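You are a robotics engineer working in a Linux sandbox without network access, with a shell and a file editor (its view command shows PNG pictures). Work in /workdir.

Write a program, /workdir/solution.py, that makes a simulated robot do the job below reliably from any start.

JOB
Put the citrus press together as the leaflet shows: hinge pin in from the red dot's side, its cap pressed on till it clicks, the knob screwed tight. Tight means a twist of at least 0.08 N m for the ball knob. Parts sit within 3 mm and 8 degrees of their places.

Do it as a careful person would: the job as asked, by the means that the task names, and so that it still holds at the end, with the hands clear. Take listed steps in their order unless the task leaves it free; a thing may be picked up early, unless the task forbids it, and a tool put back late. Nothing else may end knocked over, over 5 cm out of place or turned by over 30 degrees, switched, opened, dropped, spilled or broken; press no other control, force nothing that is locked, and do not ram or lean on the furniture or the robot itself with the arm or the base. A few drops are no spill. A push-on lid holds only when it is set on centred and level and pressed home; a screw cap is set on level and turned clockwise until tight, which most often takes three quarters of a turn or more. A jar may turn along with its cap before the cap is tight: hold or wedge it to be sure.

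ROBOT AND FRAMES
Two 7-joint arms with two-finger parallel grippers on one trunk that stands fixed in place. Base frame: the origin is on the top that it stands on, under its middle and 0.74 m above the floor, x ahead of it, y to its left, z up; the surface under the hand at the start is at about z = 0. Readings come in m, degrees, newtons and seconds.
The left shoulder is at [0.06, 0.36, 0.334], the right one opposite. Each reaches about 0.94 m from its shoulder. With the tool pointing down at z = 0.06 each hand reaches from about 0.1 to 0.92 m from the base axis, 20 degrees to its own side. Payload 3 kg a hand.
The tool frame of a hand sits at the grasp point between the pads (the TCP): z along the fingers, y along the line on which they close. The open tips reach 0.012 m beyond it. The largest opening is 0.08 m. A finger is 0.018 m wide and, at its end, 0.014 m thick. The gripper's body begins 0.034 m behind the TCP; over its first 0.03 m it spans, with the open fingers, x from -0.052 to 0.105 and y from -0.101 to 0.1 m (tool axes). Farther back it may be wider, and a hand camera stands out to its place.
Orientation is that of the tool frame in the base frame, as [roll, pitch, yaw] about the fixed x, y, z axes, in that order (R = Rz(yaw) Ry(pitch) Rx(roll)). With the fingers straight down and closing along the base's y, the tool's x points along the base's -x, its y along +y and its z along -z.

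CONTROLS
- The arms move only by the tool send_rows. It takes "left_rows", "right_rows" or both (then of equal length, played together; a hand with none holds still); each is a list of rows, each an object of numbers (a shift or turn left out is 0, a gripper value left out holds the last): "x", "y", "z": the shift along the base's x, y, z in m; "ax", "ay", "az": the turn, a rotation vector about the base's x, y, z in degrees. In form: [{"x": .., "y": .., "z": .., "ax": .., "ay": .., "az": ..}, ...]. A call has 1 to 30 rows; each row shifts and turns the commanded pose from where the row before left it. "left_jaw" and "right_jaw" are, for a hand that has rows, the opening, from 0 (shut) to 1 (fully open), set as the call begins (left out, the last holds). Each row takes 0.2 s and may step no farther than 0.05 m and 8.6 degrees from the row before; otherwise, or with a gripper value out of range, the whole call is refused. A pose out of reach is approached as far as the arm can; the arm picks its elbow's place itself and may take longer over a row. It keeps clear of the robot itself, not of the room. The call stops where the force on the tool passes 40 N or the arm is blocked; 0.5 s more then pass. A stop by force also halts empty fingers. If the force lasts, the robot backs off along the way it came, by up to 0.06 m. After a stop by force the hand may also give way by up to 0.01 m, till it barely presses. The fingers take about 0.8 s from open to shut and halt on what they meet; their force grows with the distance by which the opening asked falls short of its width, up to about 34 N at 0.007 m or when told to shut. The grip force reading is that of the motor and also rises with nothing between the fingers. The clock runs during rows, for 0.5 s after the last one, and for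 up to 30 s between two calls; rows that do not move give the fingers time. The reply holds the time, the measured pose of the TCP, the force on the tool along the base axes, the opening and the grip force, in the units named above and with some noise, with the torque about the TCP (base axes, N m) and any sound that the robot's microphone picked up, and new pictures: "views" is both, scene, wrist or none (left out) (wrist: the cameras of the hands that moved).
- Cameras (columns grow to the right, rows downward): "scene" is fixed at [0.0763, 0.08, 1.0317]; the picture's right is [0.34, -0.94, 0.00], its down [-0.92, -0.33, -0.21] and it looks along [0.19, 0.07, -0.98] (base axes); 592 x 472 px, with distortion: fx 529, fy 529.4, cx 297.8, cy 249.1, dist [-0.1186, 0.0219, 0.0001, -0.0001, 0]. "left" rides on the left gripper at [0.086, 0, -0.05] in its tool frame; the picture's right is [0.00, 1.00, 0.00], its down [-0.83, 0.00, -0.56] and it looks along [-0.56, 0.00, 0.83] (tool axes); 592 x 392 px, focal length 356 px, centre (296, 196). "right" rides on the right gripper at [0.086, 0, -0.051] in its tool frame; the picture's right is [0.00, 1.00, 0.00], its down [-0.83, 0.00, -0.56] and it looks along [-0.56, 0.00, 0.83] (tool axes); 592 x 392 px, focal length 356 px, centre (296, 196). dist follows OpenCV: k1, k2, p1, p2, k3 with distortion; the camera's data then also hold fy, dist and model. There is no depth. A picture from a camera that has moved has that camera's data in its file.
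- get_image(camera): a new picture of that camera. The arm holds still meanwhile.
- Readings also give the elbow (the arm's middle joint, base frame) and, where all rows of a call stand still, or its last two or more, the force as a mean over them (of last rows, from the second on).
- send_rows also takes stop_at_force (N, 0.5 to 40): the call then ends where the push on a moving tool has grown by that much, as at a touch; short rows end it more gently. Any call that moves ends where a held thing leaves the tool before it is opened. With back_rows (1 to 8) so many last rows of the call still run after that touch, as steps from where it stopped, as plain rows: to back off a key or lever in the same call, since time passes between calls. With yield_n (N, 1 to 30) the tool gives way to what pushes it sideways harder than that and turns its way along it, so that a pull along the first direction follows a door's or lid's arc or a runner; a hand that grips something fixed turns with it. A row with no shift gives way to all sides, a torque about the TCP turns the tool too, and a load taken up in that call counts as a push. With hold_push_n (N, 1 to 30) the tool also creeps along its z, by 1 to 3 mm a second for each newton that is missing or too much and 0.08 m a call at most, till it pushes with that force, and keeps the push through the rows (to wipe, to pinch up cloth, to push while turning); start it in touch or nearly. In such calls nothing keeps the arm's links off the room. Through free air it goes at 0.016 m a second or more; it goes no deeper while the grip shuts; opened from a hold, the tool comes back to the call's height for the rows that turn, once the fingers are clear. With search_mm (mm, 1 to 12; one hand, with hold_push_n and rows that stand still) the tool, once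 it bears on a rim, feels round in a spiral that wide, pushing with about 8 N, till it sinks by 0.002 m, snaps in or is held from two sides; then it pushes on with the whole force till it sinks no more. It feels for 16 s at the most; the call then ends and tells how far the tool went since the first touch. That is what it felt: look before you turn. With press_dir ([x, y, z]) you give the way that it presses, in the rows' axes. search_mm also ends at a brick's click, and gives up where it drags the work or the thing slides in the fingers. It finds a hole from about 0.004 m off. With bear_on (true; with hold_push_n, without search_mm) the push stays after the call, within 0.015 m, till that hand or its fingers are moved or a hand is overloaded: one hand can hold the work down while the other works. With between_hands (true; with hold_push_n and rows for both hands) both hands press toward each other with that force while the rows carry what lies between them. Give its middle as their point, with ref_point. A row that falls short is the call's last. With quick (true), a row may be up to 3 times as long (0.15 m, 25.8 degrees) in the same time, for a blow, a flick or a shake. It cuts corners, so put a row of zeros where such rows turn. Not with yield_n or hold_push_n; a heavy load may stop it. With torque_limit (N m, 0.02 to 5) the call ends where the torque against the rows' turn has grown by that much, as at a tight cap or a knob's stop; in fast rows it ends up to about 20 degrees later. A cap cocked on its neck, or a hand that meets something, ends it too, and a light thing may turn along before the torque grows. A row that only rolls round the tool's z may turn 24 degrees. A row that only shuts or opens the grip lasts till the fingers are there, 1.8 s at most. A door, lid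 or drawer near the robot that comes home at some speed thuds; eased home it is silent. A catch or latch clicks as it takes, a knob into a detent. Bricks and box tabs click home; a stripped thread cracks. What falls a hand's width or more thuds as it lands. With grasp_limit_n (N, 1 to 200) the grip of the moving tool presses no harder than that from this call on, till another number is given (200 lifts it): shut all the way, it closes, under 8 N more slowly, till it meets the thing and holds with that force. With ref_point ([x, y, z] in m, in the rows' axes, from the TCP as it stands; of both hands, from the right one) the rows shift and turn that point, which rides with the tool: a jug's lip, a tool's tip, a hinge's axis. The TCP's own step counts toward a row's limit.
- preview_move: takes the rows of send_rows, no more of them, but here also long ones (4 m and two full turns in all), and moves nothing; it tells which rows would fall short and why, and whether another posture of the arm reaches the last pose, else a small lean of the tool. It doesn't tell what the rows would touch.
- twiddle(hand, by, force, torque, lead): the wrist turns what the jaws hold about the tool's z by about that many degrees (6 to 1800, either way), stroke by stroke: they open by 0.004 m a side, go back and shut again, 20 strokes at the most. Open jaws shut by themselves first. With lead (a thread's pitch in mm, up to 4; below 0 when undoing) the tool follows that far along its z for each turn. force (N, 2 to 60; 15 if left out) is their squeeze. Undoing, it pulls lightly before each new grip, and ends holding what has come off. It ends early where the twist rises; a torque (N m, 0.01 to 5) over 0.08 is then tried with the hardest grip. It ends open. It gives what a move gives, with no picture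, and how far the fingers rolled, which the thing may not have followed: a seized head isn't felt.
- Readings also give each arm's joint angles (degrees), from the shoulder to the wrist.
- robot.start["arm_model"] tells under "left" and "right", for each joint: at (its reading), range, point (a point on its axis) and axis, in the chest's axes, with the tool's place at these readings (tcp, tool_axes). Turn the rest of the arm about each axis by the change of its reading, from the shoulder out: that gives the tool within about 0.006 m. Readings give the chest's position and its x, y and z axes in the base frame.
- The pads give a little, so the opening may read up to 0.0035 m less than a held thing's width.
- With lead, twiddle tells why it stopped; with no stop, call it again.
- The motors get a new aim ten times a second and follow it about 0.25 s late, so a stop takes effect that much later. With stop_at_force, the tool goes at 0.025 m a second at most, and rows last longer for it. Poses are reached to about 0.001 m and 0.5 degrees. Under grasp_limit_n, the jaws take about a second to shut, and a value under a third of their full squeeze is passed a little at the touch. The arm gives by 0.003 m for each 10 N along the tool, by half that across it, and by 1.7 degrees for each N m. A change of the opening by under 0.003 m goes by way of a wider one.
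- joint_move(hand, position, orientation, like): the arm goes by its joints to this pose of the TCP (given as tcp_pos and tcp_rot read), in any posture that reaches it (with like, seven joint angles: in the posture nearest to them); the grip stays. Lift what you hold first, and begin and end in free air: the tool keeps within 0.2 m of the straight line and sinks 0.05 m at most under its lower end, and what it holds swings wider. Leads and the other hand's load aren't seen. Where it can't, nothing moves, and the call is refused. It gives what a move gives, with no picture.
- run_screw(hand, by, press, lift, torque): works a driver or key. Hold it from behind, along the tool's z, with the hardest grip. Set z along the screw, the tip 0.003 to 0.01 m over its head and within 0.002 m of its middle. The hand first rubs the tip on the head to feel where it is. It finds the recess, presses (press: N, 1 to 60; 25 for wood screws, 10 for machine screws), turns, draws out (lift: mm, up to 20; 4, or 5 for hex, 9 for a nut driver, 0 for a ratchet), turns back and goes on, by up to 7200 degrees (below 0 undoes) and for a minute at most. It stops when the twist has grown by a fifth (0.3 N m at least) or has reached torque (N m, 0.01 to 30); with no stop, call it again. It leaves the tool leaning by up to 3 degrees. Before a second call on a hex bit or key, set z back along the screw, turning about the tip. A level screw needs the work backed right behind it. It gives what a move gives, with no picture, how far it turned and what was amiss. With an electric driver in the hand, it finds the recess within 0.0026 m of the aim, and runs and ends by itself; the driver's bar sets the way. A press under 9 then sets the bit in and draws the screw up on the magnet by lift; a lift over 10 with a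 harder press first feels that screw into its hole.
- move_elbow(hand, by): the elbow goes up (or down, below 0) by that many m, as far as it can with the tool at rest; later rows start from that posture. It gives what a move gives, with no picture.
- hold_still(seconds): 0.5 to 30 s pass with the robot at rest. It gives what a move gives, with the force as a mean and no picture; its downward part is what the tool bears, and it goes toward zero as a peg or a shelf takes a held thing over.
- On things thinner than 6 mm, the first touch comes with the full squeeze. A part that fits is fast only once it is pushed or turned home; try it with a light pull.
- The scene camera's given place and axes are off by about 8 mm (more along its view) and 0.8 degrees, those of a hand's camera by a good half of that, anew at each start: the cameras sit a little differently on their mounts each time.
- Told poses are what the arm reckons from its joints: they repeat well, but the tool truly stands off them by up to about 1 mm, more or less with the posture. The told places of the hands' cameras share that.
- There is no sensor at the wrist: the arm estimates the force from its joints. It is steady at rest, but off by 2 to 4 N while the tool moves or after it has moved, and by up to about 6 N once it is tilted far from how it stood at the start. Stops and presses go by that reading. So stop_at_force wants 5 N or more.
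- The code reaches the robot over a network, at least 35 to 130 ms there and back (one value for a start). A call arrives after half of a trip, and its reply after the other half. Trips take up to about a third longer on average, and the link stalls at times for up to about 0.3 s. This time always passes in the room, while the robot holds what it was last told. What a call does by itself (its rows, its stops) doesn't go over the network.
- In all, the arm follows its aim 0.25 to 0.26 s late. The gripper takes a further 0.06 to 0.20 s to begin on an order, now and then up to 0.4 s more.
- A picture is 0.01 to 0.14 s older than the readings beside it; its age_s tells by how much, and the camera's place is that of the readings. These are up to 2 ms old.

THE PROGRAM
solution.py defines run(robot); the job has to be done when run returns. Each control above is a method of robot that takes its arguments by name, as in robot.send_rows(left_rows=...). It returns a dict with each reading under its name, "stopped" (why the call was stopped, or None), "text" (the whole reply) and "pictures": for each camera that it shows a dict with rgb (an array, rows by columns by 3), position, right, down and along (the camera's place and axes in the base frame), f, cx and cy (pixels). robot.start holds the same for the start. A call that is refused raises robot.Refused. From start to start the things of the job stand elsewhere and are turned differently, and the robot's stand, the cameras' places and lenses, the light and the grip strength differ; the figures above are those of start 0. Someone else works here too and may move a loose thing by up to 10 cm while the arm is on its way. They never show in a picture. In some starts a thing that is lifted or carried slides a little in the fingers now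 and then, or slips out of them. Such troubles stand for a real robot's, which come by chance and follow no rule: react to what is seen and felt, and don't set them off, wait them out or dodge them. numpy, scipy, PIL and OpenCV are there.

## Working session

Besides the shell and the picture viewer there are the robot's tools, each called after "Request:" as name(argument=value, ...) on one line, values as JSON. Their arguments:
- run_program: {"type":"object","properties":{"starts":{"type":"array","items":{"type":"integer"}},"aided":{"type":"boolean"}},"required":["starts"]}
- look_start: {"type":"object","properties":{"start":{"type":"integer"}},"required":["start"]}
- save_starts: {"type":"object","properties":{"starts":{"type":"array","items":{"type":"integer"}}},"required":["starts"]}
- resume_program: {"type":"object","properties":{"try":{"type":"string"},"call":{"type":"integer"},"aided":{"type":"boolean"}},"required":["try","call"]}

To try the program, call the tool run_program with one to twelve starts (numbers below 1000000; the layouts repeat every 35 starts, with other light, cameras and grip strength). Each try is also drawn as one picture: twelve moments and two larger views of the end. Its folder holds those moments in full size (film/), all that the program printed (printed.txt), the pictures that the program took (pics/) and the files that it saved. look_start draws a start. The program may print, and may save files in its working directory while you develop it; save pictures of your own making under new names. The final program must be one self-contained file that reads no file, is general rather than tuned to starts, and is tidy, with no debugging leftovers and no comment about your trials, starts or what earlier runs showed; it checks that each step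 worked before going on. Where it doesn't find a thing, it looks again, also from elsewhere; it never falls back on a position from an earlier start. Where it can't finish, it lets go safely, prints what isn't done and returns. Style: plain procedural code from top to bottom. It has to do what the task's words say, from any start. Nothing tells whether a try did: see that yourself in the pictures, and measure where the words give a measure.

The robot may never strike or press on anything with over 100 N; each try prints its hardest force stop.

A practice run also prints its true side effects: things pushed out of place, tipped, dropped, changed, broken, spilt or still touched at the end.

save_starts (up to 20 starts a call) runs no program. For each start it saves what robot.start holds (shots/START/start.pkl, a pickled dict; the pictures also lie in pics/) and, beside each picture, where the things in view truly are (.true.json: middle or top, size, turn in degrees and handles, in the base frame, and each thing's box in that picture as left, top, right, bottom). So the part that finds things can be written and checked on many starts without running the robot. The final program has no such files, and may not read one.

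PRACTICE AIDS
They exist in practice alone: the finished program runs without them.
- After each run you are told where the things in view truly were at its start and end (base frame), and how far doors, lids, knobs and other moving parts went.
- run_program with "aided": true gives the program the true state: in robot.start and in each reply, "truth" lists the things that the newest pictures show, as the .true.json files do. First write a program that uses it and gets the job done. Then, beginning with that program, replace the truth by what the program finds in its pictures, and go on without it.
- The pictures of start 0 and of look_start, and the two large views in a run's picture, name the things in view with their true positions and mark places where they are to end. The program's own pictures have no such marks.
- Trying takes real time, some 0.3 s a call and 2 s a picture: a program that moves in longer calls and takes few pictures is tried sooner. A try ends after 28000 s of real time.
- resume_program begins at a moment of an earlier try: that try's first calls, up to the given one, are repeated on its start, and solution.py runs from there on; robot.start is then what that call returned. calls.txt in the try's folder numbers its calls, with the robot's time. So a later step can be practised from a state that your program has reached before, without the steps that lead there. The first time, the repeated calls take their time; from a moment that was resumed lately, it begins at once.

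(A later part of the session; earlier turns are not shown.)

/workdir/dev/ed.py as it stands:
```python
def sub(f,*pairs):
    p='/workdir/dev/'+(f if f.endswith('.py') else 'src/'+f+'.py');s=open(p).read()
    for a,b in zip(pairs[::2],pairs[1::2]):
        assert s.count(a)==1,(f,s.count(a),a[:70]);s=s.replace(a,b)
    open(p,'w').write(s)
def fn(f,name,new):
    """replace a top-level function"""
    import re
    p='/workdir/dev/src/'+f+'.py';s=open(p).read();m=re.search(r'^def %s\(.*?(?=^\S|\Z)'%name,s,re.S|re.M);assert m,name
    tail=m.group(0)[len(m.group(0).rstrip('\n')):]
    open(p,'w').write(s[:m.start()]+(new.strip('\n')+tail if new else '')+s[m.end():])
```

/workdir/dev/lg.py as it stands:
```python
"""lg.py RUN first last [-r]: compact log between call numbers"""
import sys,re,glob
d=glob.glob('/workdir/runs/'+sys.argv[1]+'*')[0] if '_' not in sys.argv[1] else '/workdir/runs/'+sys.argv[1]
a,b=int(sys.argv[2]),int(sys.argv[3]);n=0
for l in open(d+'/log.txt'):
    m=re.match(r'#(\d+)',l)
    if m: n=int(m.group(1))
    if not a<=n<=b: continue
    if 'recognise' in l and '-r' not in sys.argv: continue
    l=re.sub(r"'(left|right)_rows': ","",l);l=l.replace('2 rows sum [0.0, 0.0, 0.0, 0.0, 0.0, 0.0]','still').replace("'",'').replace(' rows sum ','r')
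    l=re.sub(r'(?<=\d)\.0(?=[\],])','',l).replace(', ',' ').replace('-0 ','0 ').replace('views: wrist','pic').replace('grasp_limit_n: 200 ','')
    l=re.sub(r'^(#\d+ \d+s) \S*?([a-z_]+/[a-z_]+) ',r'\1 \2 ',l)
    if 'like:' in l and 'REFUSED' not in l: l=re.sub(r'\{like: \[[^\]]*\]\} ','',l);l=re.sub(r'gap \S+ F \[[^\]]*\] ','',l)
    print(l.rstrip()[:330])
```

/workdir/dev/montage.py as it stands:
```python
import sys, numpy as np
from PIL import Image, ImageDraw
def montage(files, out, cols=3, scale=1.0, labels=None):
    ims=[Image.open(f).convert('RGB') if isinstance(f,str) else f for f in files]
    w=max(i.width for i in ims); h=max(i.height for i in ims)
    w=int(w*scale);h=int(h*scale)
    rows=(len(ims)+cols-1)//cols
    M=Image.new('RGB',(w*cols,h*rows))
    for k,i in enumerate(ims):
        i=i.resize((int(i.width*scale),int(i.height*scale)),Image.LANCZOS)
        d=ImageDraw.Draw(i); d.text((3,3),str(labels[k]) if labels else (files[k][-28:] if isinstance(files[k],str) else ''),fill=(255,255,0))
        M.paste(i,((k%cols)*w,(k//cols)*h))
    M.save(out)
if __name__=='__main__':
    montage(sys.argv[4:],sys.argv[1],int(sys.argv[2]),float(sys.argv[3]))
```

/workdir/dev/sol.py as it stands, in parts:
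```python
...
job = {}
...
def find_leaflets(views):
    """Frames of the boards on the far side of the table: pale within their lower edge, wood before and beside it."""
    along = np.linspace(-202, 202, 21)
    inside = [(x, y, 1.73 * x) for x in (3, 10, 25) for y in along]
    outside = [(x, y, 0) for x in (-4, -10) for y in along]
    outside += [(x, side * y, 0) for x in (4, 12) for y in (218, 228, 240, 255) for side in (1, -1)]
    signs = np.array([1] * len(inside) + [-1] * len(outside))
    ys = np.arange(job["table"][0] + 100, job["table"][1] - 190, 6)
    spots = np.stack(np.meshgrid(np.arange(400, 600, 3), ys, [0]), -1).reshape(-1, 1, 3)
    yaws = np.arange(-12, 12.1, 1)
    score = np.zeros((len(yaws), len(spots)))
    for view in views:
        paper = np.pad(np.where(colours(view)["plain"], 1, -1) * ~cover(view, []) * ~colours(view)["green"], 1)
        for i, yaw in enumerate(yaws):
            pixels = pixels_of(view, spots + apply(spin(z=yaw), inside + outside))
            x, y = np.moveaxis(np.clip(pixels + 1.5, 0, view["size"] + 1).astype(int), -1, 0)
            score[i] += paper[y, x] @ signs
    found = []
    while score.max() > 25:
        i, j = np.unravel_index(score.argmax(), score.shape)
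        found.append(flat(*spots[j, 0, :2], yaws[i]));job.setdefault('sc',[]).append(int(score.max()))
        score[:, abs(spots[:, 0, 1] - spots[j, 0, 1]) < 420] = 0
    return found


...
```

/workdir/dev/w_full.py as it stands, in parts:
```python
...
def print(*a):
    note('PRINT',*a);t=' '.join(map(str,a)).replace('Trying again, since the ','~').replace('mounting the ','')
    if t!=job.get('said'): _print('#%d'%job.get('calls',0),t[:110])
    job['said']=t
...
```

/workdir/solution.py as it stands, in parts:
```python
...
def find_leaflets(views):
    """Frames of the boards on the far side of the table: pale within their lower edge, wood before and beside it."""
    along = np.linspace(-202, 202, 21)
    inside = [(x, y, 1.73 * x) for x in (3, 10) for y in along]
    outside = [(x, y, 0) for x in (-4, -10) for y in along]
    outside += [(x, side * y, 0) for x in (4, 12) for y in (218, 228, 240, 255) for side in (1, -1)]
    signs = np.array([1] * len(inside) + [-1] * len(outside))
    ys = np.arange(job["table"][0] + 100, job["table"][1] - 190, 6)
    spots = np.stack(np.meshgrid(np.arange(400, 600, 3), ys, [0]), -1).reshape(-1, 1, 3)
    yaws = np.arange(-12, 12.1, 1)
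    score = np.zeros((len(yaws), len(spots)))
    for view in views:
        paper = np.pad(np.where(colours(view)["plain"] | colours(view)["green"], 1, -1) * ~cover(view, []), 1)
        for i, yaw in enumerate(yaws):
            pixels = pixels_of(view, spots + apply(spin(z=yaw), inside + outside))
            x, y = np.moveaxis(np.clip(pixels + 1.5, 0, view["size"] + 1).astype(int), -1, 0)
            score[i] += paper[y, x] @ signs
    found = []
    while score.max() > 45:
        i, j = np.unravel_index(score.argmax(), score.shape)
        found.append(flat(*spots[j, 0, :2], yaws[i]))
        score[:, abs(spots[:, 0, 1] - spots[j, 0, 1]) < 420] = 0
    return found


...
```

```bash
cd /workdir/dev; python3 - <<'EOF'
from ed import *
sub('i_find',";job.setdefault('sc',[]).append(int(score.max()))","",'while score.max() > 25:','while score.max() > 45:')
EOF
python3 lg.py 040_start21 255 304 | grep -v 'swing/hop' | cut -c1-300
```

```text
#255 466s push_pin_in/move r {2r[-1 -1.9 0.2 0 0 0]} -> [331.5 205.9 156.3] gap 14.8 F [-1.9 1.1 -0.1]
#256 467s push_pin_in/look r {still pic} -> [331.5 205.9 156.1] gap 14.8 F [-2.1 1 0]
   FIT115 check_stand {slack: [0.11 -0.04 -0.13 0.02 -0.02 -0] stand: [-0.1 -0.03 0 0 0 -0.01] funnel: [-0.04 -0.21 -0.01 0.03 0 -0.2] lever: [-0.19 -0.16 0.25 -0.03 -0.13 0.05]} {stand: 0.65 cup: 0 funnel: 0.42 reamer: 0 lever: 0.54}
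#257 469s push_pin_in/move r {4r[-2.8 -5.7 -0.1 0.1 0 0]} -> [329.1 199.4 155.4] gap 14.8 F [-1.3 0.7 -0.2]
#258 470s push_pin_in/look r {still pic} -> [329 199.3 155.6] gap 14.8 F [-1.4 0.8 -0.2]
   FIT116 check_stand {slack: [0.06 -0.09 -0.07 0 0.1 -0.01] stand: [-0.05 -0.06 0 0 0 0.07] funnel: [-0.06 -0.1 0 0.01 0 0.04] lever: [-0.97 -0.04 0.38 0.11 -0.04 -0.28]} {stand: 0.52 cup: 0 funnel: 0.48 reamer: 0 lever: 0.44}
#259 472s push_pin_in/move r {4r[-3.4 -6.2 0.2 -0.2 0 0.1]} -> [326 195.1 156.5] gap 14.8 F [0.8 7 -1.8]
#260 473s push_pin_in/look r {still pic} -> [326 195.1 156.5] gap 14.8 F [0.7 6.9 -1.7]
   FIT117 check_stand {slack: [0.88 0.16 -0.26 0.04 -0.05 -0] stand: [-0.67 0.12 0 0 0 0.09] funnel: [-0.03 0.37 0.01 -0.06 0 -0.08] lever: [-0.23 0.03 0.57 0.16 -0.14 0.37]} {stand: 0.42 cup: 0 funnel: 0.44 reamer: 0 lever: 0.45}
#261 475s push_pin_in/move r {7r[-6.2 -11.7 -0.6 -0.5 -0.1 0.3]} -> [320.2 184 158] gap 14.8 F [0.5 8.2 1.1]
#262 476s push_pin_in/look r {still pic} -> [320.2 184.1 158] gap 14.8 F [0.5 8 1]
   FIT118 check_stand {slack: [-0.3 -0.23 -0.23 0 0.01 -0.01] stand: [0.17 -0.17 0 0 0 -0.03] funnel: [0.03 0.01 0 0 0.01 -0.12] lever: [-0.13 0.88 -0.18 -0.32 -0.05 0.15]} {stand: 0.13 cup: 0 funnel: 0.13 reamer: 0 lever: 0.26}
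#263 479s push_pin_in/move r {7r[-5.5 -11 -1.9 0.1 0.2 -0.2]} -> [315.2 174.4 159.2] gap 14.8 F [2.3 9.4 7.3]
#264 480s push_pin_in/look r {still pic} -> [315.2 174.2 159.1] gap 14.8 F [2.2 9.7 6.9]
   FIT119 check_stand {slack: [0.05 -0.13 0.41 -0.01 0 0.01] stand: [0.04 -0.1 0 0 0 -0.06] cup: [-0.06 0.13 0 0 0 0] funnel: [0.07 0.01 0 0 0.01 -0.05] lever: [0.09 -0.23 -0.45 -0.22 0.19 -0.3]} {stand: 0.07 cup: 0.22 funnel: 0.09 reamer: 0 lever: 0.27}
#265 482s push_pin_in/move r {5r[-3.7 -8 -3.5 0.2 -0.1 -0.3]} -> [311.8 167.6 159.1] gap 14.8 F [3 11.2 13.4]
#266 483s push_pin_in/look r {still pic} -> [311.8 167.2 158] gap 14.8 F [2.5 10.2 11.4]
   FIT120 check_stand {slack: [-0.09 -0.01 -0.28 0.02 0 -0.01] stand: [0.01 -0.01 0 0 0 0.04] cup: [0.07 -0.25 0 0 0 0] funnel: [0.06 -0.06 -0.01 0.01 0.01 -0.11] lever: [0.39 -0.01 0.68 0.31 0.06 -0.08]} {stand: 0.07 cup: 0.09 funnel: 0.08 reamer: 0 lever: 0.16}
#267 486s let_go/jaws r {still right_jaw: 0.35} -> [312.6 168.7 158.9] gap 28.1 F [-2.5 0.9 -0.5]
#268 490s back_out/move r {20r[-34.6 -67.6 73 0.3 -0.1 0.6]} -> [275.7 95.1 222.8] gap 28.1 F [-0.3 1 -0.8]
#269 491s back_out/hop r -> [277.3 99.9 232.1] J [52 -4 13 144 0 24 3]
#270 492s shows_in_place/look r {still pic} -> [277.3 100 232.2] gap 28.1 F [-1.7 -0.2 -1.8]
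   FIT121 check_stand {slack: [0.08 0 0.39 -0.07 0 0.02] stand: [1.2 -0.08 0 0 0 2.7] cup: [1.22 -1.01 0 0 0 0] funnel: [-0.05 0.34 0.02 -0.05 -0.03 1.45] lever: [-0.63 -0.4 -0.49 0.61 -0.62 -0.39] pin: [-0.01 0 0 0 0 0]} {stand: 0.66 cup: 0.48 funnel: 0.36 reamer: 0.11 lever: 0.43 pin: 0.1}
#272 496s look_at_stand/look r {still pic} -> [332.4 117 235.3] gap 28.1 F [0.6 1.9 -0.4]
   FIT122 check_stand {slack: [0.08 -0.01 -0.28 -0.01 0 -0] stand: [-0.69 -0.08 0 0 0 -0.78] funnel: [0.09 0.19 0 -0.02 0.01 0.68] reamer: [-0.35 -0.02 0 0 0 0] lever: [-1.14 -0.1 0.07 0.47 -0.43 -0.14] pin: [-0.4 0 0 0 0 0]} {stand: 0.67 cup: 0 funnel: 0.46 reamer: 0.4 lever: 0.63 pin: 0.09}
#276 505s look_at_stand/look r {still pic} -> [344.3 129.1 235.8] gap 28.1 F [-0.7 1.2 -1.2]
   FIT123 check_stand {slack: [0.03 0 -0.16 0 0.01 -0] stand: [-0.64 -0.13 0 0 0 -1.27] funnel: [0.34 -0.12 0 0.01 0.03 0.37] reamer: [0.01 -0.05 0 0 0 0] lever: [-0.98 -0.12 0.39 0.34 -0.02 0.03] pin: [-0.08 0 0 0 0 0]} {stand: 0.52 cup: 0 funnel: 0.57 reamer: 0.09 lever: 0.62 pin: 0.21}
   FIT124 check_stand {slack: [-0.04 0.01 0.16 -0.02 0.01 -0] stand: [0.4 -0.34 0 0 0 0.14] funnel: [0.4 -0.04 0 0 0.05 -1.05] reamer: [0.04 -0.11 0 0 0 -0] lever: [-1.08 0.19 0.15 0.29 -0.44 0.02] pin: [-0.03 0 0 0 0 0.01]} {stand: 0.65 cup: 0 funnel: 0.44 reamer: 0.16 lever: 0.31 pin: 0.22}
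#281 514s look_at_stand/look r {still pic} -> [344.7 104.7 235.7] gap 28.1 F [0.3 3.7 -0.5]
   FIT125 check_stand {slack: [0.1 0 -0.37 0 0.03 -0] stand: [-0.11 0.07 0 0 0 0.56] funnel: [0.09 -0.31 0.01 0.02 -0.01 -3.22] reamer: [-0.03 0.02 0 0 0 0] lever: [0 0.08 0.5 0.22 -0.07 -0.42] pin: [1.18 0 0 0 0 0]} {stand: 0.7 cup: 0 funnel: 0.49 reamer: 0.19 lever: 0.65 pin: 0.2}
#284 519s look_at_stand/look r {still pic} -> [356.5 116.7 235.9] gap 28.1 F [-2.4 1.4 0.4]
   FIT126 check_stand {slack: [0.12 0.01 -0.46 -0.03 0.01 -0.01] stand: [-0.48 0.13 0 0 0 -1.16] funnel: [0.22 0 0 -0.01 0.01 0.2] reamer: [0 0.06 0 0 0 -0] lever: [-0.66 -0.39 0.72 -0.27 -0.25 -0.01] pin: [0.19 0 0 0 0 -0]} {stand: 0.64 cup: 0 funnel: 0.47 reamer: 0.15 lever: 0.69 pin: 0.18}
  >> shows_in_place pin False [[3.1 0.4 -2.8] [-0.1 0.8 0]] cpu 3
PRINT Trying again since the pin did not stay in its place.
== advance pin checkpoint 284
#287 526s look_down/look r {still pic} -> [426 116.5 410.3] gap 28.1 F [1.1 2.6 -1.5]
#294 540s look_down/look l {still pic} -> [197.7 186.4 410] gap 51.7 F [0.7 0.6 0.8]
  >> plan_slide [pin cap knob] None cpu 2
  >> plan_next pin right mounts=True cost=4.3 tilt=30 cpu 1
#302 558s fetch/jaws r {still right_jaw: 0.375} -> [307.2 227.9 94.6] gap 30.0 F [1.2 2.5 0.4]
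#303 559s fetch/look r {still pic} -> [307.2 227.8 94.6] gap 30.0 F [0.9 2.6 0.2]
   FIT127 locate {pin: [-11.56 -10.17 0 0 0 0.62] slack: [0.02 -0.02 0.02 0 0 0]} {pin: 0.15}
PRINT Trying again since the pin is not where it was.
== advance pin checkpoint 303
```

```bash
cd /workdir/dev; python3 lg.py 040_start21 225 255 | grep -v 'swing/hop' | cut -c1-330 | grep -v check_grip | tail -14; python3 showfit.py 040_start21 1 107 111 114 116 117 118 120 121 122
```

```text
#240 441s fetch/move r {2r[0 0.1 45.1 -0.1 0 -0.1]} -> [259.2 -78.3 81.5] gap 14.8 F [-0.3 2.6 -1]
#241 442s look_at_load/look r {still pic} -> [259.2 -78.2 81.2] gap 14.8 F [-0.6 2.4 -1.1]
#248 456s look_at_load/look r {still pic} -> [277.3 99.6 231.8] gap 14.8 F [0.1 1.5 -0.5]
   FIT102 check_stand {slack: [0.05 0.02 0.16 -0.04 0 0.01] stand: [-0.14 0.96 0 0 0 -0.39] cup: [0.97 -0.53 0 0 0 -0] funnel: [-0.45 0.06 0.03 -0.03 -0.08 -1.96] reamer: [0.04 0.09 0 0 0 -0] lever: [-0.89 0.95 -0.48 0.1 -0.87 -0.12]} {stand: 0.67 cup: 0.38 funnel: 0.4 reamer: 0.15 lever: 0.62}
#249 459s mount/move r {6r[59.8 114.6 -21.5 -0.6 0.4 -0.5]} -> [337.2 214.3 210.2] gap 14.8 F [-2 1.5 -0.1]
#250 460s look_at_load/look r {still pic} -> [336.9 215.1 210.1] gap 14.8 F [-1.6 1.3 -0.2]
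   FIT106 check_stand {slack: [-0.03 0.31 0.14 -0.01 -0.01 0.01] stand: [0.05 0.23 0 0 0 0.02] funnel: [-0.25 -0.14 0 0.01 -0.02 0.09] reamer: [-0.08 0.03 0 0 0 -0] lever: [-0.24 0.06 -0.05 -0.04 -0.02 0.08]} {stand: 0.94 cup: 0 funnel: 0.3 reamer: 0.12 lever: 0.42}
#251 461s push_pin_in/move r {3r[-2.3 -2.8 -55 0.1 0 0]} -> [334.7 211.6 155.4] gap 14.8 F [-2 1.1 0.9]
#252 462s look_at_load/look r {still pic} -> [334.5 211.6 155.6] gap 14.8 F [-2 1.2 0.7]
   FIT110 check_stand {slack: [-0.06 -0.14 -0.19 0 -0.01 0] stand: [0.01 -0.1 0 0 0 -0.06] lever: [-0.25 0.82 -0.03 -0.28 0.14 -0.3]} {stand: 0.72 cup: 0 funnel: 0 reamer: 0 lever: 0.67}
#253 464s push_pin_in/move r {3r[-2 -4.5 0.1 0 0.1 0]} -> [333 207.9 155.5] gap 14.8 F [-2.4 1 0.1]
#254 465s look_at_load/look r {still pic} -> [332.9 207.9 155.4] gap 14.8 F [-2.2 1.1 0]
   FIT114 check_stand {slack: [-0.07 -0.03 -0.18 0.02 0.01 -0.01] stand: [0.01 -0.02 0 0 0 -0] lever: [-0.45 -0.53 0.45 0 -0.32 0.18]} {stand: 0.63 cup: 0 funnel: 0 reamer: 0 lever: 0.54}
#255 466s push_pin_in/move r {2r[-1 -1.9 0.2 0 0 0]} -> [331.5 205.9 156.3] gap 14.8 F [-1.9 1.1 -0.1]
```

View /workdir/dev/m1.png

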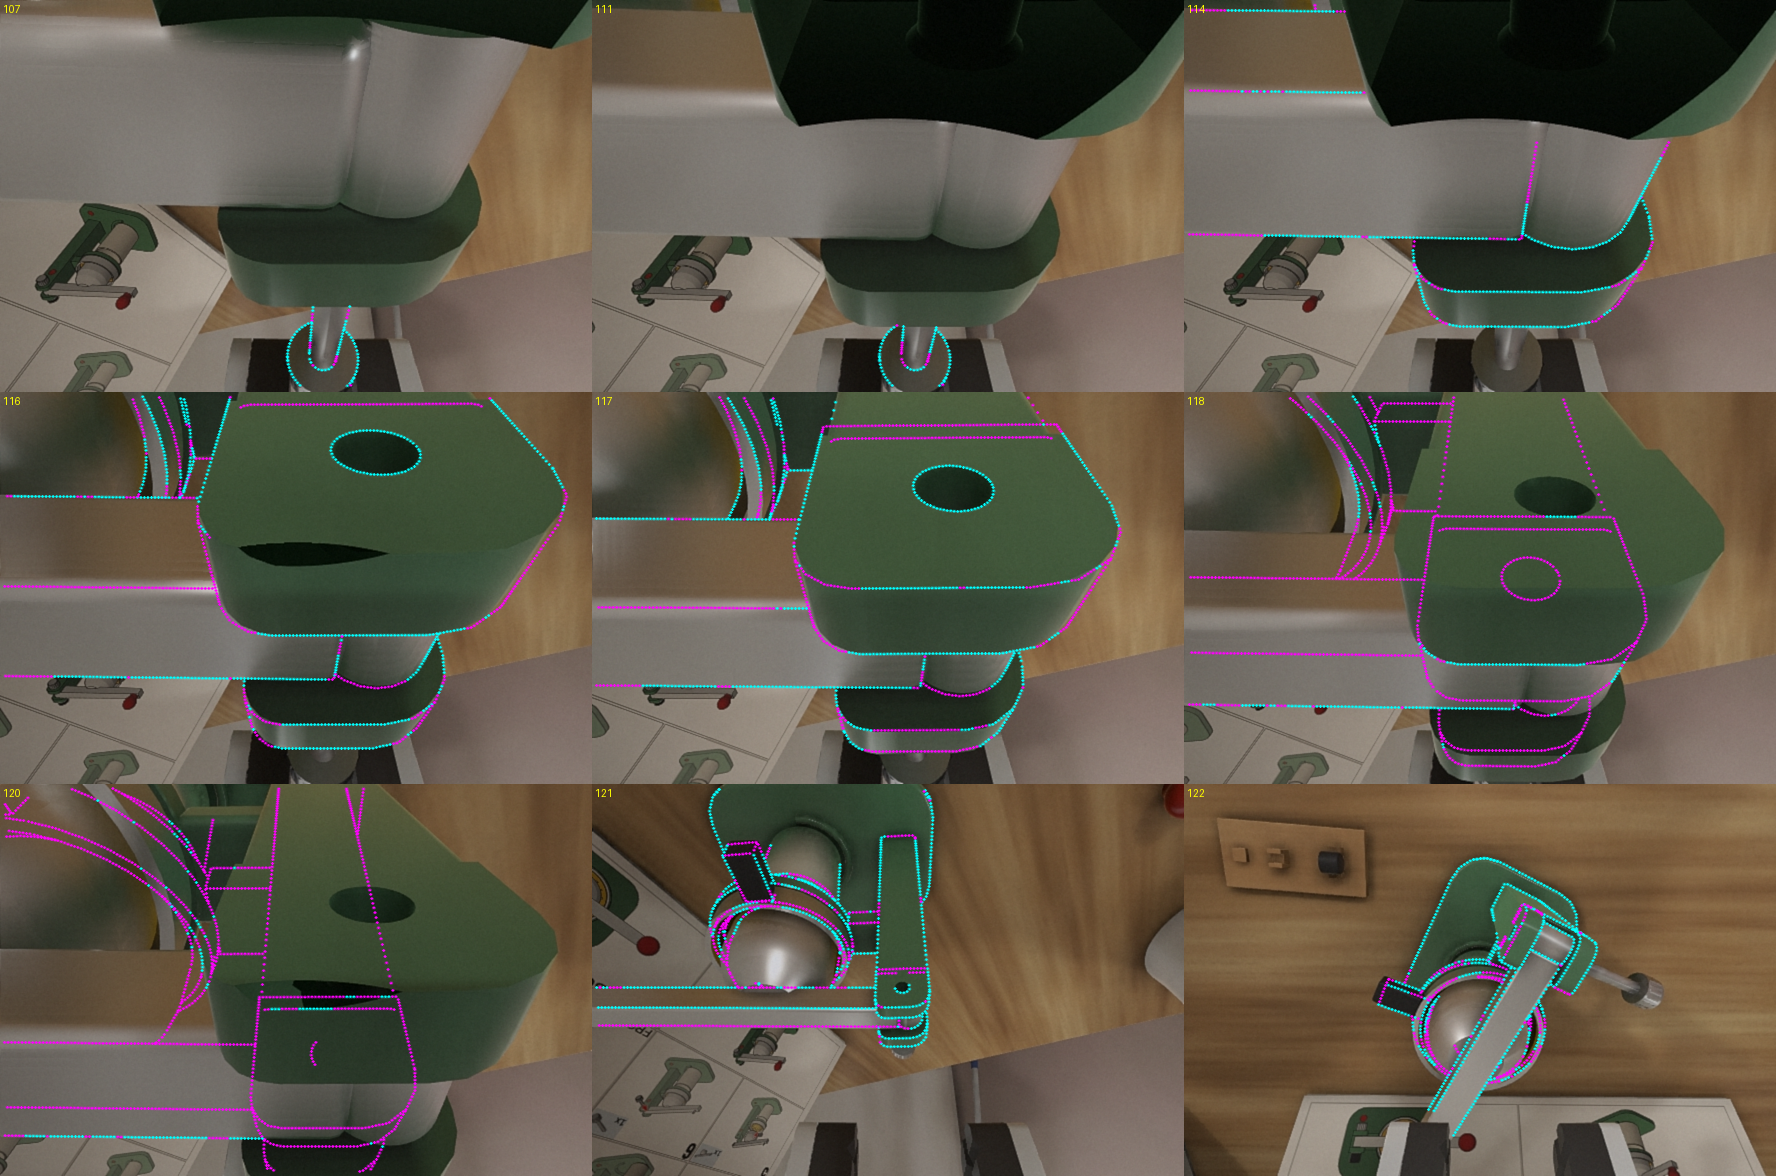

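```bash
cd /workdir/dev; python3 lg.py 040_start21 150 232 | grep -v 'swing/hop' | cut -c1-330 | sed -n '/advance lever/,$p' | head -60
```

```text
(no output)
```

```bash
cd /workdir/dev; grep -E "advance|>> plan|PRINT|shows_in" ../runs/040_start21/log.txt | head -30 | cut -c1-200
```

```text
== advance cup checkpoint 40
  >> plan_slide ['cup'] None cpu 1
  >> plan_next cup left mounts=True cost=5.5 tilt=60 cpu 2
#54 128s advance/fetch/jaws l {'left_rows': '2 rows sum [0.0, 0.0, 0.0, 0.0, 0.0, 0.0]', 'grasp_limit_n': 200, 'left_jaw': 0.925} -> [242.5, 121.5, 106.6] gap 74.1 F [0.1, 1.9, -1.9] 
#55 129s advance/fetch/look l {'left_rows': '2 rows sum [0.0, 0.0, 0.0, 0.0, 0.0, 0.0]', 'views': 'wrist'} -> [242.5, 121.5, 106.6] gap 74.1 F [0.1, 1.9, -2.1] 
#56 131s advance/fetch/move l {'left_rows': '3 rows sum [0.6, 58.2, -17.2, 0.0, 0.0, -0.8]'} -> [242.4, 179.4, 89.5] gap 74.1 F [-0.9, 1.4, -2.0] 
#57 132s advance/fetch/look l {'left_rows': '2 rows sum [0.0, 0.0, 0.0, 0.0, 0.0, 0.0]', 'views': 'wrist'} -> [242.3, 179.7, 89.3] gap 74.1 F [-1.1, 1.8, -1.5] 
#58 133s advance/fetch/move l {'left_rows': '2 rows sum [-0.3, -0.1, -29.7, 0.0, 0.0, 0.1]'} -> [243.0, 179.4, 59.8] gap 74.1 F [-0.4, 1.3, -1.3] 
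#59 135s advance/fetch/feel l {'left_rows': '7 rows sum [-0.2, 0.0, -25.1, -0.1, 0.0, 0.0]', 'stop_at_force': 10} -> [242.2, 179.8, 34.0] gap 74.1 F [-0.5, 2.9, -1.3] 
#60 136s advance/fetch/jaws l {'left_rows': '2 rows sum [0.0, 0.0, 0.0, 0.0, 0.0, 0.0]', 'grasp_limit_n': 200, 'left_jaw': 0.0} -> [242.4, 179.9, 34.1] gap 52.1 F [-1.5, 2.2, -1.0] 
#61 138s advance/fetch/move l {'left_rows': '3 rows sum [0.1, -0.1, 10.2, 0.0, 0.0, 0.0]'} -> [242.2, 179.9, 44.5] gap 52.1 F [0.3, 2.3, -2.7] 
#62 139s advance/fetch/move l {'left_rows': '2 rows sum [0.0, -0.1, 45.0, 0.0, -0.1, 0.0]'} -> [242.3, 179.5, 89.9] gap 52.1 F [0.4, 2.7, -4.1] 
#64 141s advance/set_out/swing/hop l {'like': [84.0, 3.0, -7.0, 141.0, -37.0, 104.0, -18.0]} -> [254.8, 130.1, 252.6] gap 52.1 F [-2.6, 2.9, -3.9] J [80.0, 2.0, -4.0, 141.0, -37.0, 104.0, -18.0] 
#65 143s advance/set_out/swing/hop l {'like': [55.0, 10.0, 14.0, 134.0, -60.0, 85.0, -33.0]} -> [363.1, 33.6, 222.2] gap 52.1 F [-2.0, 1.7, -4.3] J [55.0, 10.0, 14.0, 134.0, -60.0, 85.0, -33.0] 
#67 146s advance/mount/move l {'left_rows': '4 rows sum [1.2, 0.6, -99.8, 0.0, 0.0, 0.1]'} -> [363.6, 33.6, 123.2] gap 52.1 F [-2.2, 1.1, -3.1] 
#76 163s g/shows_in_place/look l {'left_rows': '2 rows sum [0.0, 0.0, 0.0, 0.0, 0.0, 0.0]', 'views': 'wrist'} -> [362.6, 33.7, 222.3] gap 67.3 F [-1.8, 1.7, -3.1] 
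  >> shows_in_place cup True [[0.4, -0.2, -0.2], [-0.0, 0.1, -0.0]] cpu 0
== advance funnel checkpoint 76
  >> plan_slide ['funnel'] None cpu 0
  >> plan_next funnel left mounts=True cost=5.8 tilt=0 cpu 0
#86 179s advance/fetch/jaws l {'left_rows': '2 rows sum [0.0, 0.0, 0.0, 0.0, 0.0, 0.0]', 'grasp_limit_n': 200, 'left_jaw': 0.425} -> [308.3, 422.2, 104.3] gap 34.2 F [-0.1, -0.8, -0.3] 
#87 180s advance/fetch/look l {'left_rows': '2 rows sum [0.0, 0.0, 0.0, 0.0, 0.0, 0.0]', 'views': 'wrist'} -> [308.3, 422.1, 104.3] gap 34.2 F [0.1, -1.1, -0.3] 
#88 182s advance/fetch/move l {'left_rows': '2 rows sum [-39.8, 16.3, -20.5, -0.1, 0.0, 0.1]'} -> [268.5, 438.6, 83.9] gap 34.2 F [0.9, -0.7, -0.1] 
#89 182s advance/fetch/look l {'left_rows': '2 rows sum [0.0, 0.0, 0.0, 0.0, 0.0, 0.0]', 'views': 'wrist'} -> [268.6, 438.5, 83.9] gap 34.2 F [0.3, 0.0, -0.7] 
#90 184s advance/fetch/move l {'left_rows': '2 rows sum [-0.3, -0.2, -29.9, 0.0, 0.0, 0.0]'} -> [268.4, 438.6, 53.4] gap 34.2 F [-0.4, -0.8, 1.0] 
#91 186s advance/fetch/feel l {'left_rows': '7 rows sum [-0.1, -0.1, -24.9, 0.0, 0.0, 0.0]', 'stop_at_force': 10} -> [267.5, 438.5, 29.4] gap 34.2 F [-1.0, -1.2, 0.4] 
#92 187s advance/fetch/jaws l {'left_rows': '2 rows sum [0.0, 0.0, 0.0, 0.0, 0.0, 0.0]', 'grasp_limit_n': 200, 'left_jaw': 0.0} -> [267.5, 438.5, 29.4] gap 13.3 F [-0.7, -1.1, 0.1] 
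#93 188s advance/fetch/move l {'left_rows': '2 rows sum [0.2, 0.0, 9.8, 0.1, 0.0, 0.0]'} -> [268.6, 438.5, 38.5] gap 13.3 F [0.4, 0.8, -0.5] 
#94 189s advance/fetch/move l {'left_rows': '2 rows sum [-0.2, -0.1, 45.1, 0.0, 0.0, 0.0]'} -> [267.8, 437.7, 83.7] gap 13.3 F [-0.2, -0.8, 0.1] 
#96 193s advance/set_out/swing/hop l {'like': [-19.0, -11.0, 22.0, 161.0, 104.0, -0.0, -41.0]} -> [431.6, 441.8, 180.9] gap 13.3 F [-1.6, -0.2, -2.2] J [-21.0, -11.0, 23.0, 160.0, 106.0, -0.0, -42.0] 
```

```bash
cd /workdir/dev; cat > ov.py <<'EOF'
"""ov.py RUN: overview of a run's log"""
import sys,re
for d in sys.argv[1:]:
  print('--',d)
  for l in open('/workdir/runs/%s/log.txt'%d):
    if re.match(r'==|PRINT|REFUSED|  >> (plan|shows|press|squeeze|inspect)',l) and 'None cpu' not in l: print(l.rstrip()[:170])
EOF
python3 ov.py 040_start21 | head -32
```

```text
-- 040_start21
== advance cup checkpoint 40
  >> plan_next cup left mounts=True cost=5.5 tilt=60 cpu 2
  >> shows_in_place cup True [[0.4, -0.2, -0.2], [-0.0, 0.1, -0.0]] cpu 0
== advance funnel checkpoint 76
  >> plan_next funnel left mounts=True cost=5.8 tilt=0 cpu 0
  >> shows_in_place funnel True [[0.2, -0.2, -0.3], [0.1, 0.0, 0.3]] cpu 0
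== advance reamer checkpoint 111
  >> plan_next reamer left mounts=True cost=0.6 tilt=0 cpu 0
  >> shows_in_place reamer True [[0.2, 0.1, -0.0], [-0.1, 0.1, -0.0]] cpu 0
== advance lever checkpoint 142
  >> plan_next lever right mounts=True cost=3.1 tilt=0 cpu 0
  >> shows_in_place lever True [[-0.2, 0.0, -0.6], [-0.3, -0.1, -0.2]] cpu 0
== advance pin checkpoint 184
  >> plan_slide ['pin', 'cap', 'knob'] right from [403.0, 118.0, 0.0, 2.0] to [343.0, 118.0, 0.0, 62.0] grasp tilt [-0.0, -1.0, -0.0, -1.0, 0.0, 0.0, 0.0, 0.0, -1.0] cpu 
== advance pin checkpoint 213
  >> plan_next pin right mounts=True cost=3.6 tilt=-15 cpu 1
  >> shows_in_place pin False [[3.1, 0.4, -2.8], [-0.1, 0.8, 0.0]] cpu 3
PRINT Trying again, since the pin did not stay in its place.
== advance pin checkpoint 284
  >> plan_next pin right mounts=True cost=4.3 tilt=30 cpu 1
PRINT Trying again, since the pin is not where it was.
== advance pin checkpoint 303
  >> plan_next pin right mounts=True cost=4.3 tilt=30 cpu 0
PRINT Trying again, since the pin is not where it was.
== advance pin checkpoint 322
  >> plan_next pin right mounts=True cost=4.3 tilt=30 cpu 1
PRINT Trying again, since the pin is not where it was.
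== advance pin checkpoint 342
  >> plan_next pin right mounts=True cost=4.3 tilt=30 cpu 1
PRINT Trying again, since the pin is not where it was.
== advance pin checkpoint 361
```

```bash
cd /workdir/dev; python3 lg.py 040_start22 112 136 | grep -v 'swing/hop' | cut -c1-330; echo; python3 lg.py 040_start23 136 160 | cut -c1-330
```

```text
#112 241s fetch/look r {still pic} -> [298.8 305.9 80] gap 58.0 F [0.2 -0.6 2]
   FIT45 locate {reamer: [0.19 0.14 0 0 0 1.09] slack: [-0.01 0 0.05 0 0 0]} {reamer: 0.8}
#113 242s fetch/move r {2r[-0.1 0.1 -29.8 0 0 1]} -> [298.3 305.5 50] gap 58.0 F [0.3 0 2.2]
#114 244s fetch/feel r {7r[0 0.2 -25 0.1 -0.1 0.1] stop_at_force: 10} -> [298.4 306.6 25.5] gap 58.0 F [-0.1 0.1 2.9]
#115 246s fetch/jaws r {still right_jaw: 0.0} -> [298.2 306.2 26.3] gap 37.4 F [0.4 0.2 3.8]
#116 247s fetch/move r {2r[0 -0.1 9.9 0 0 0]} -> [298.8 306.2 35.1] gap 35.9 F [1.1 -0.2 -0.1]
#117 248s fetch/move r {2r[-0.2 0 45 0.1 0 0]} -> [298.1 306 79.8] gap 35.9 F [1.3 -0.2 -0.3]
#118 249s look_at_load/look r {still pic} -> [298.1 306 80] gap 35.9 F [1.5 -0.4 0.7]
   FIT46 check_grip {reamer: [0.71 -0.02 0.49 0.03 0.95 0.02]} {reamer: 0.3}
   FIT47 check_grip {reamer: [5.79 -0.02 0.75 0.08 -11.31 0.08]} {reamer: 0.6}
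   FIT48 check_grip {reamer: [5.8 -0.01 0.78 0.08 -11.4 0.08]} {reamer: 0.6}
#122 256s look_at_load/look r {still pic} -> [415.1 347.4 229.4] gap 35.9 F [1.2 -0.5 1.1]
   FIT49 check_grip {reamer: [0.06 0 0.01 0 0.02 0]} {reamer: 0.61}
   FIT50 check_grip {reamer: [2.31 0.02 -1.86 -0.06 -2.85 -0.04]} {reamer: 0.66}
   FIT51 check_grip {reamer: [2.07 0.02 -1.67 -0.02 -2.55 -0.01]} {reamer: 0.67}
   FIT52 check_stand {slack: [0.03 0.01 -0.11 0.03 0.03 0.01] stand: [0.19 0.29 0 0 0 -0.11] cup: [0.12 -0.07 0 0 0 0] funnel: [0.05 0.01 -0.01 0.02 0.01 -0.19]} {stand: 0.71 cup: 0.55 funnel: 0.77}
#123 258s mount/move r {2r[-3.1 -3.9 -21.2 8.2 -7.6 -0.3]} -> [412.8 343.2 209.1] gap 35.9 F [0.3 1.3 2.5]
#124 258s look_at_load/look r {still pic} -> [412.7 343.3 208.9] gap 35.9 F [-0.1 -0.5 2.6]
   FIT53 check_grip {reamer: [0.05 0 -0.01 0 0.02 0]} {reamer: 0.62}
   FIT54 check_grip {reamer: [2.18 0.02 -1.72 -0.01 -2.82 0.02]} {reamer: 0.68}
   FIT55 check_grip {reamer: [2.03 0.01 -1.71 -0.01 -2.43 0.04]} {reamer: 0.69}
   FIT56 check_stand {slack: [0.09 0 -0.19 0.03 0.02 0.01] stand: [0.19 -0.16 0 0 0 0.29] funnel: [0.14 -0.11 -0.01 0.04 0.04 -0.33]} {stand: 0.7 cup: 0 funnel: 0.87}
#125 260s lower_in/move r {3r[-1 -0.9 -71.7 1.9 -1.6 0.4]} -> [411.6 341.7 137.6] gap 35.9 F [1 0.2 1.1]
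#126 262s look_at_load/look r {still pic} -> [411.3 341.8 137.4] gap 35.9 F [0.7 0.7 1.4]
   FIT57 check_grip {reamer: [-0.15 0 0.01 0 -0.34 -0]} {reamer: 0.56}
   FIT58 check_grip {reamer: [0.08 -0.06 0.96 0.17 -2.8 0.14]} {reamer: 0.66}
   FIT59 check_grip {reamer: [0.11 -0.06 0.95 0.17 -2.85 0.14]} {reamer: 0.65}
   FIT60 check_stand {slack: [-0.06 0.1 0.07 0.01 0 0.02] stand: [0.06 0.04 0 0 0 -0.1] funnel: [-0.23 0.29 -0.09 0.02 0.08 -0.02]} {stand: 0.64 cup: 0 funnel: 0.92}
#127 264s lower_in/feel r {4r[-0.3 -0.3 -11.8 1.9 -2 -0.1] stop_at_force: 10} -> [410.3 342.5 141.7] gap 21.8 F [-2.2 -4.4 10.2] stopped in row 4 (right hand): the force on the tool changed by as much as was asked; the commanded pose now lies on the rows line as far along as the tool got stopped in row 4 (right hand): the force 
PRINT Trying again since the reamer stopped 16 mm from its place.
#128 267s regain_free_air/jaws r {still right_jaw: 0.725} -> [408.2 341.7 148.5] gap 57.7 F [-0.3 -0.9 -0.4]
#129 270s back_out/move r {8r[5 4.9 88.1 -11.5 11.1 -0.4]} -> [416.1 347.3 223.2] gap 57.7 F [-1.2 -0.5 -0.5]
== advance reamer checkpoint 129
#130 270s back_out/move r {1r[-0.8 0.1 6.6 0.1 -0.4 0.6]} -> [415.5 347.6 230.2] gap 57.7 F [0.7 0.2 0]
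#135 282s look_down/look l {still pic} -> [480.9 347.8 409.7] gap 25.7 F [0 1.9 -0.6]

#136 272s look_down/look l {still pic} -> [219.3 -38.8 409.7] gap 26.5 F [1 -0.7 -0.3]
  >> plan_slide [reamer] None cpu 0
  >> plan_next reamer left mounts=True cost=1.7 tilt=15 cpu 1
#137 275s swing/hop l -> [247.8 -39.9 176.2] J [40 15 27 124 -9 75 45]
#138 277s swing/hop l -> [183.7 -128.2 132.9] J [9 40 68 125 -41 59 34]
#139 278s swing/hop l -> [142.2 -55.1 93.4] J [6 37 68 139 -44 53 35]
#140 279s fetch/jaws l {still left_jaw: 0.725} -> [142.3 -55.3 93.5] gap 58.4 F [0.5 0 -0.9]
#141 280s fetch/look l {still pic} -> [142.2 -55.3 93.5] gap 58.4 F [0.6 0.1 -1]
   FIT53 locate {reamer: [-0.07 0.14 0 0 0 0.54] slack: [-0.05 0 0.19 0 0 -0]} {reamer: 0.86}
#142 281s fetch/move l {1r[-4.5 16.8 -13.8 0 0.1 0.5]} -> [138.3 -39.1 80.2] gap 58.4 F [1 -0.5 -1]
#143 282s fetch/look l {still pic} -> [138.1 -38.7 80.1] gap 58.4 F [0.4 0.1 -0.8]
   FIT54 locate {reamer: [0.25 -0.36 0 0 0 1.81] slack: [-0.02 0 0.07 0 0 -0]} {reamer: 0.74}
#144 283s fetch/move l {2r[0.1 -0.2 -30.2 0.1 -0.1 1.8]} -> [138.4 -38.8 49.7] gap 58.4 F [0.9 0.1 -0.1]
#145 285s fetch/feel l {7r[0 -0.1 -24.9 -0.1 0 -0.1] stop_at_force: 10} -> [138.2 -39.2 24.7] gap 58.4 F [0.4 -0.2 -0.1]
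#146 287s fetch/jaws l {still left_jaw: 0.0} -> [138.3 -39.2 24.7] gap 37.7 F [0.5 -0.2 -0.2]
#147 288s fetch/move l {3r[0 0 10 0 0 0]} -> [138.2 -39.4 34.7] gap 37.7 F [0.5 0.3 -0.4]
#148 289s fetch/move l {2r[-0.1 0.1 45.1 -0.1 0 0]} -> [137.4 -39 80] gap 37.7 F [0.6 0.8 -0.9]
#149 290s look_at_load/look l {still pic} -> [137.6 -39.1 79.9] gap 37.7 F [0.2 0.6 -0.8]
   FIT55 check_grip {reamer: [0.12 -0.04 -0.05 0.09 0.21 0.04]} {reamer: 0.59}
   FIT56 check_grip {reamer: [2.66 -0.11 0.24 0.27 -6.35 0.19]} {reamer: 0.61}
   FIT57 check_grip {reamer: [2.74 -0.11 0.2 0.27 -6.52 0.21]} {reamer: 0.61}
#150 293s swing/hop l -> [201.1 -22.5 251.2] J [-7 19 79 124 -10 89 -8]
#151 295s swing/hop l -> [356.4 93 241.3] J [-37 -5 78 132 3 79 6]
#152 296s swing/hop l -> [313.7 94.1 230.6] J [-12 -26 57 147 25 66 -10]
#153 298s look_at_load/look l {still pic} -> [313.8 94.1 230.3] gap 33.6 F [0.6 -0.2 -1.1]
PRINT Trying again since the reamer does not sit in the fingers as it should.
#154 299s regain_free_air/jaws l {still left_jaw: 0.725} -> [313.8 94.1 230.3] gap 57.5 F [0.4 -0.2 -0.8]
== advance reamer checkpoint 154
#155 300s swing/hop l -> [336.2 62.8 340.5] J [8 -16 29 131 21 84 11]
#156 302s swing/hop l -> [380.7 91.5 410.6] J [26 -7 5 114 18 102 30]
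#157 303s look_down/look l {still pic} -> [380.4 91.3 410.2] gap 57.5 F [0.2 -0.4 -1.2]
#158 304s swing/hop l -> [260.9 -59.9 410.5] J [35 -5 17 113 27 94 48]
#159 306s look_down/look l {still pic} -> [261.4 -59.7 409.8] gap 57.5 F [0.6 -0.7 -2.3]
#160 307s swing/hop l -> [406.5 111.6 382.5] J [19 -4 2 117 29 102 68]
```

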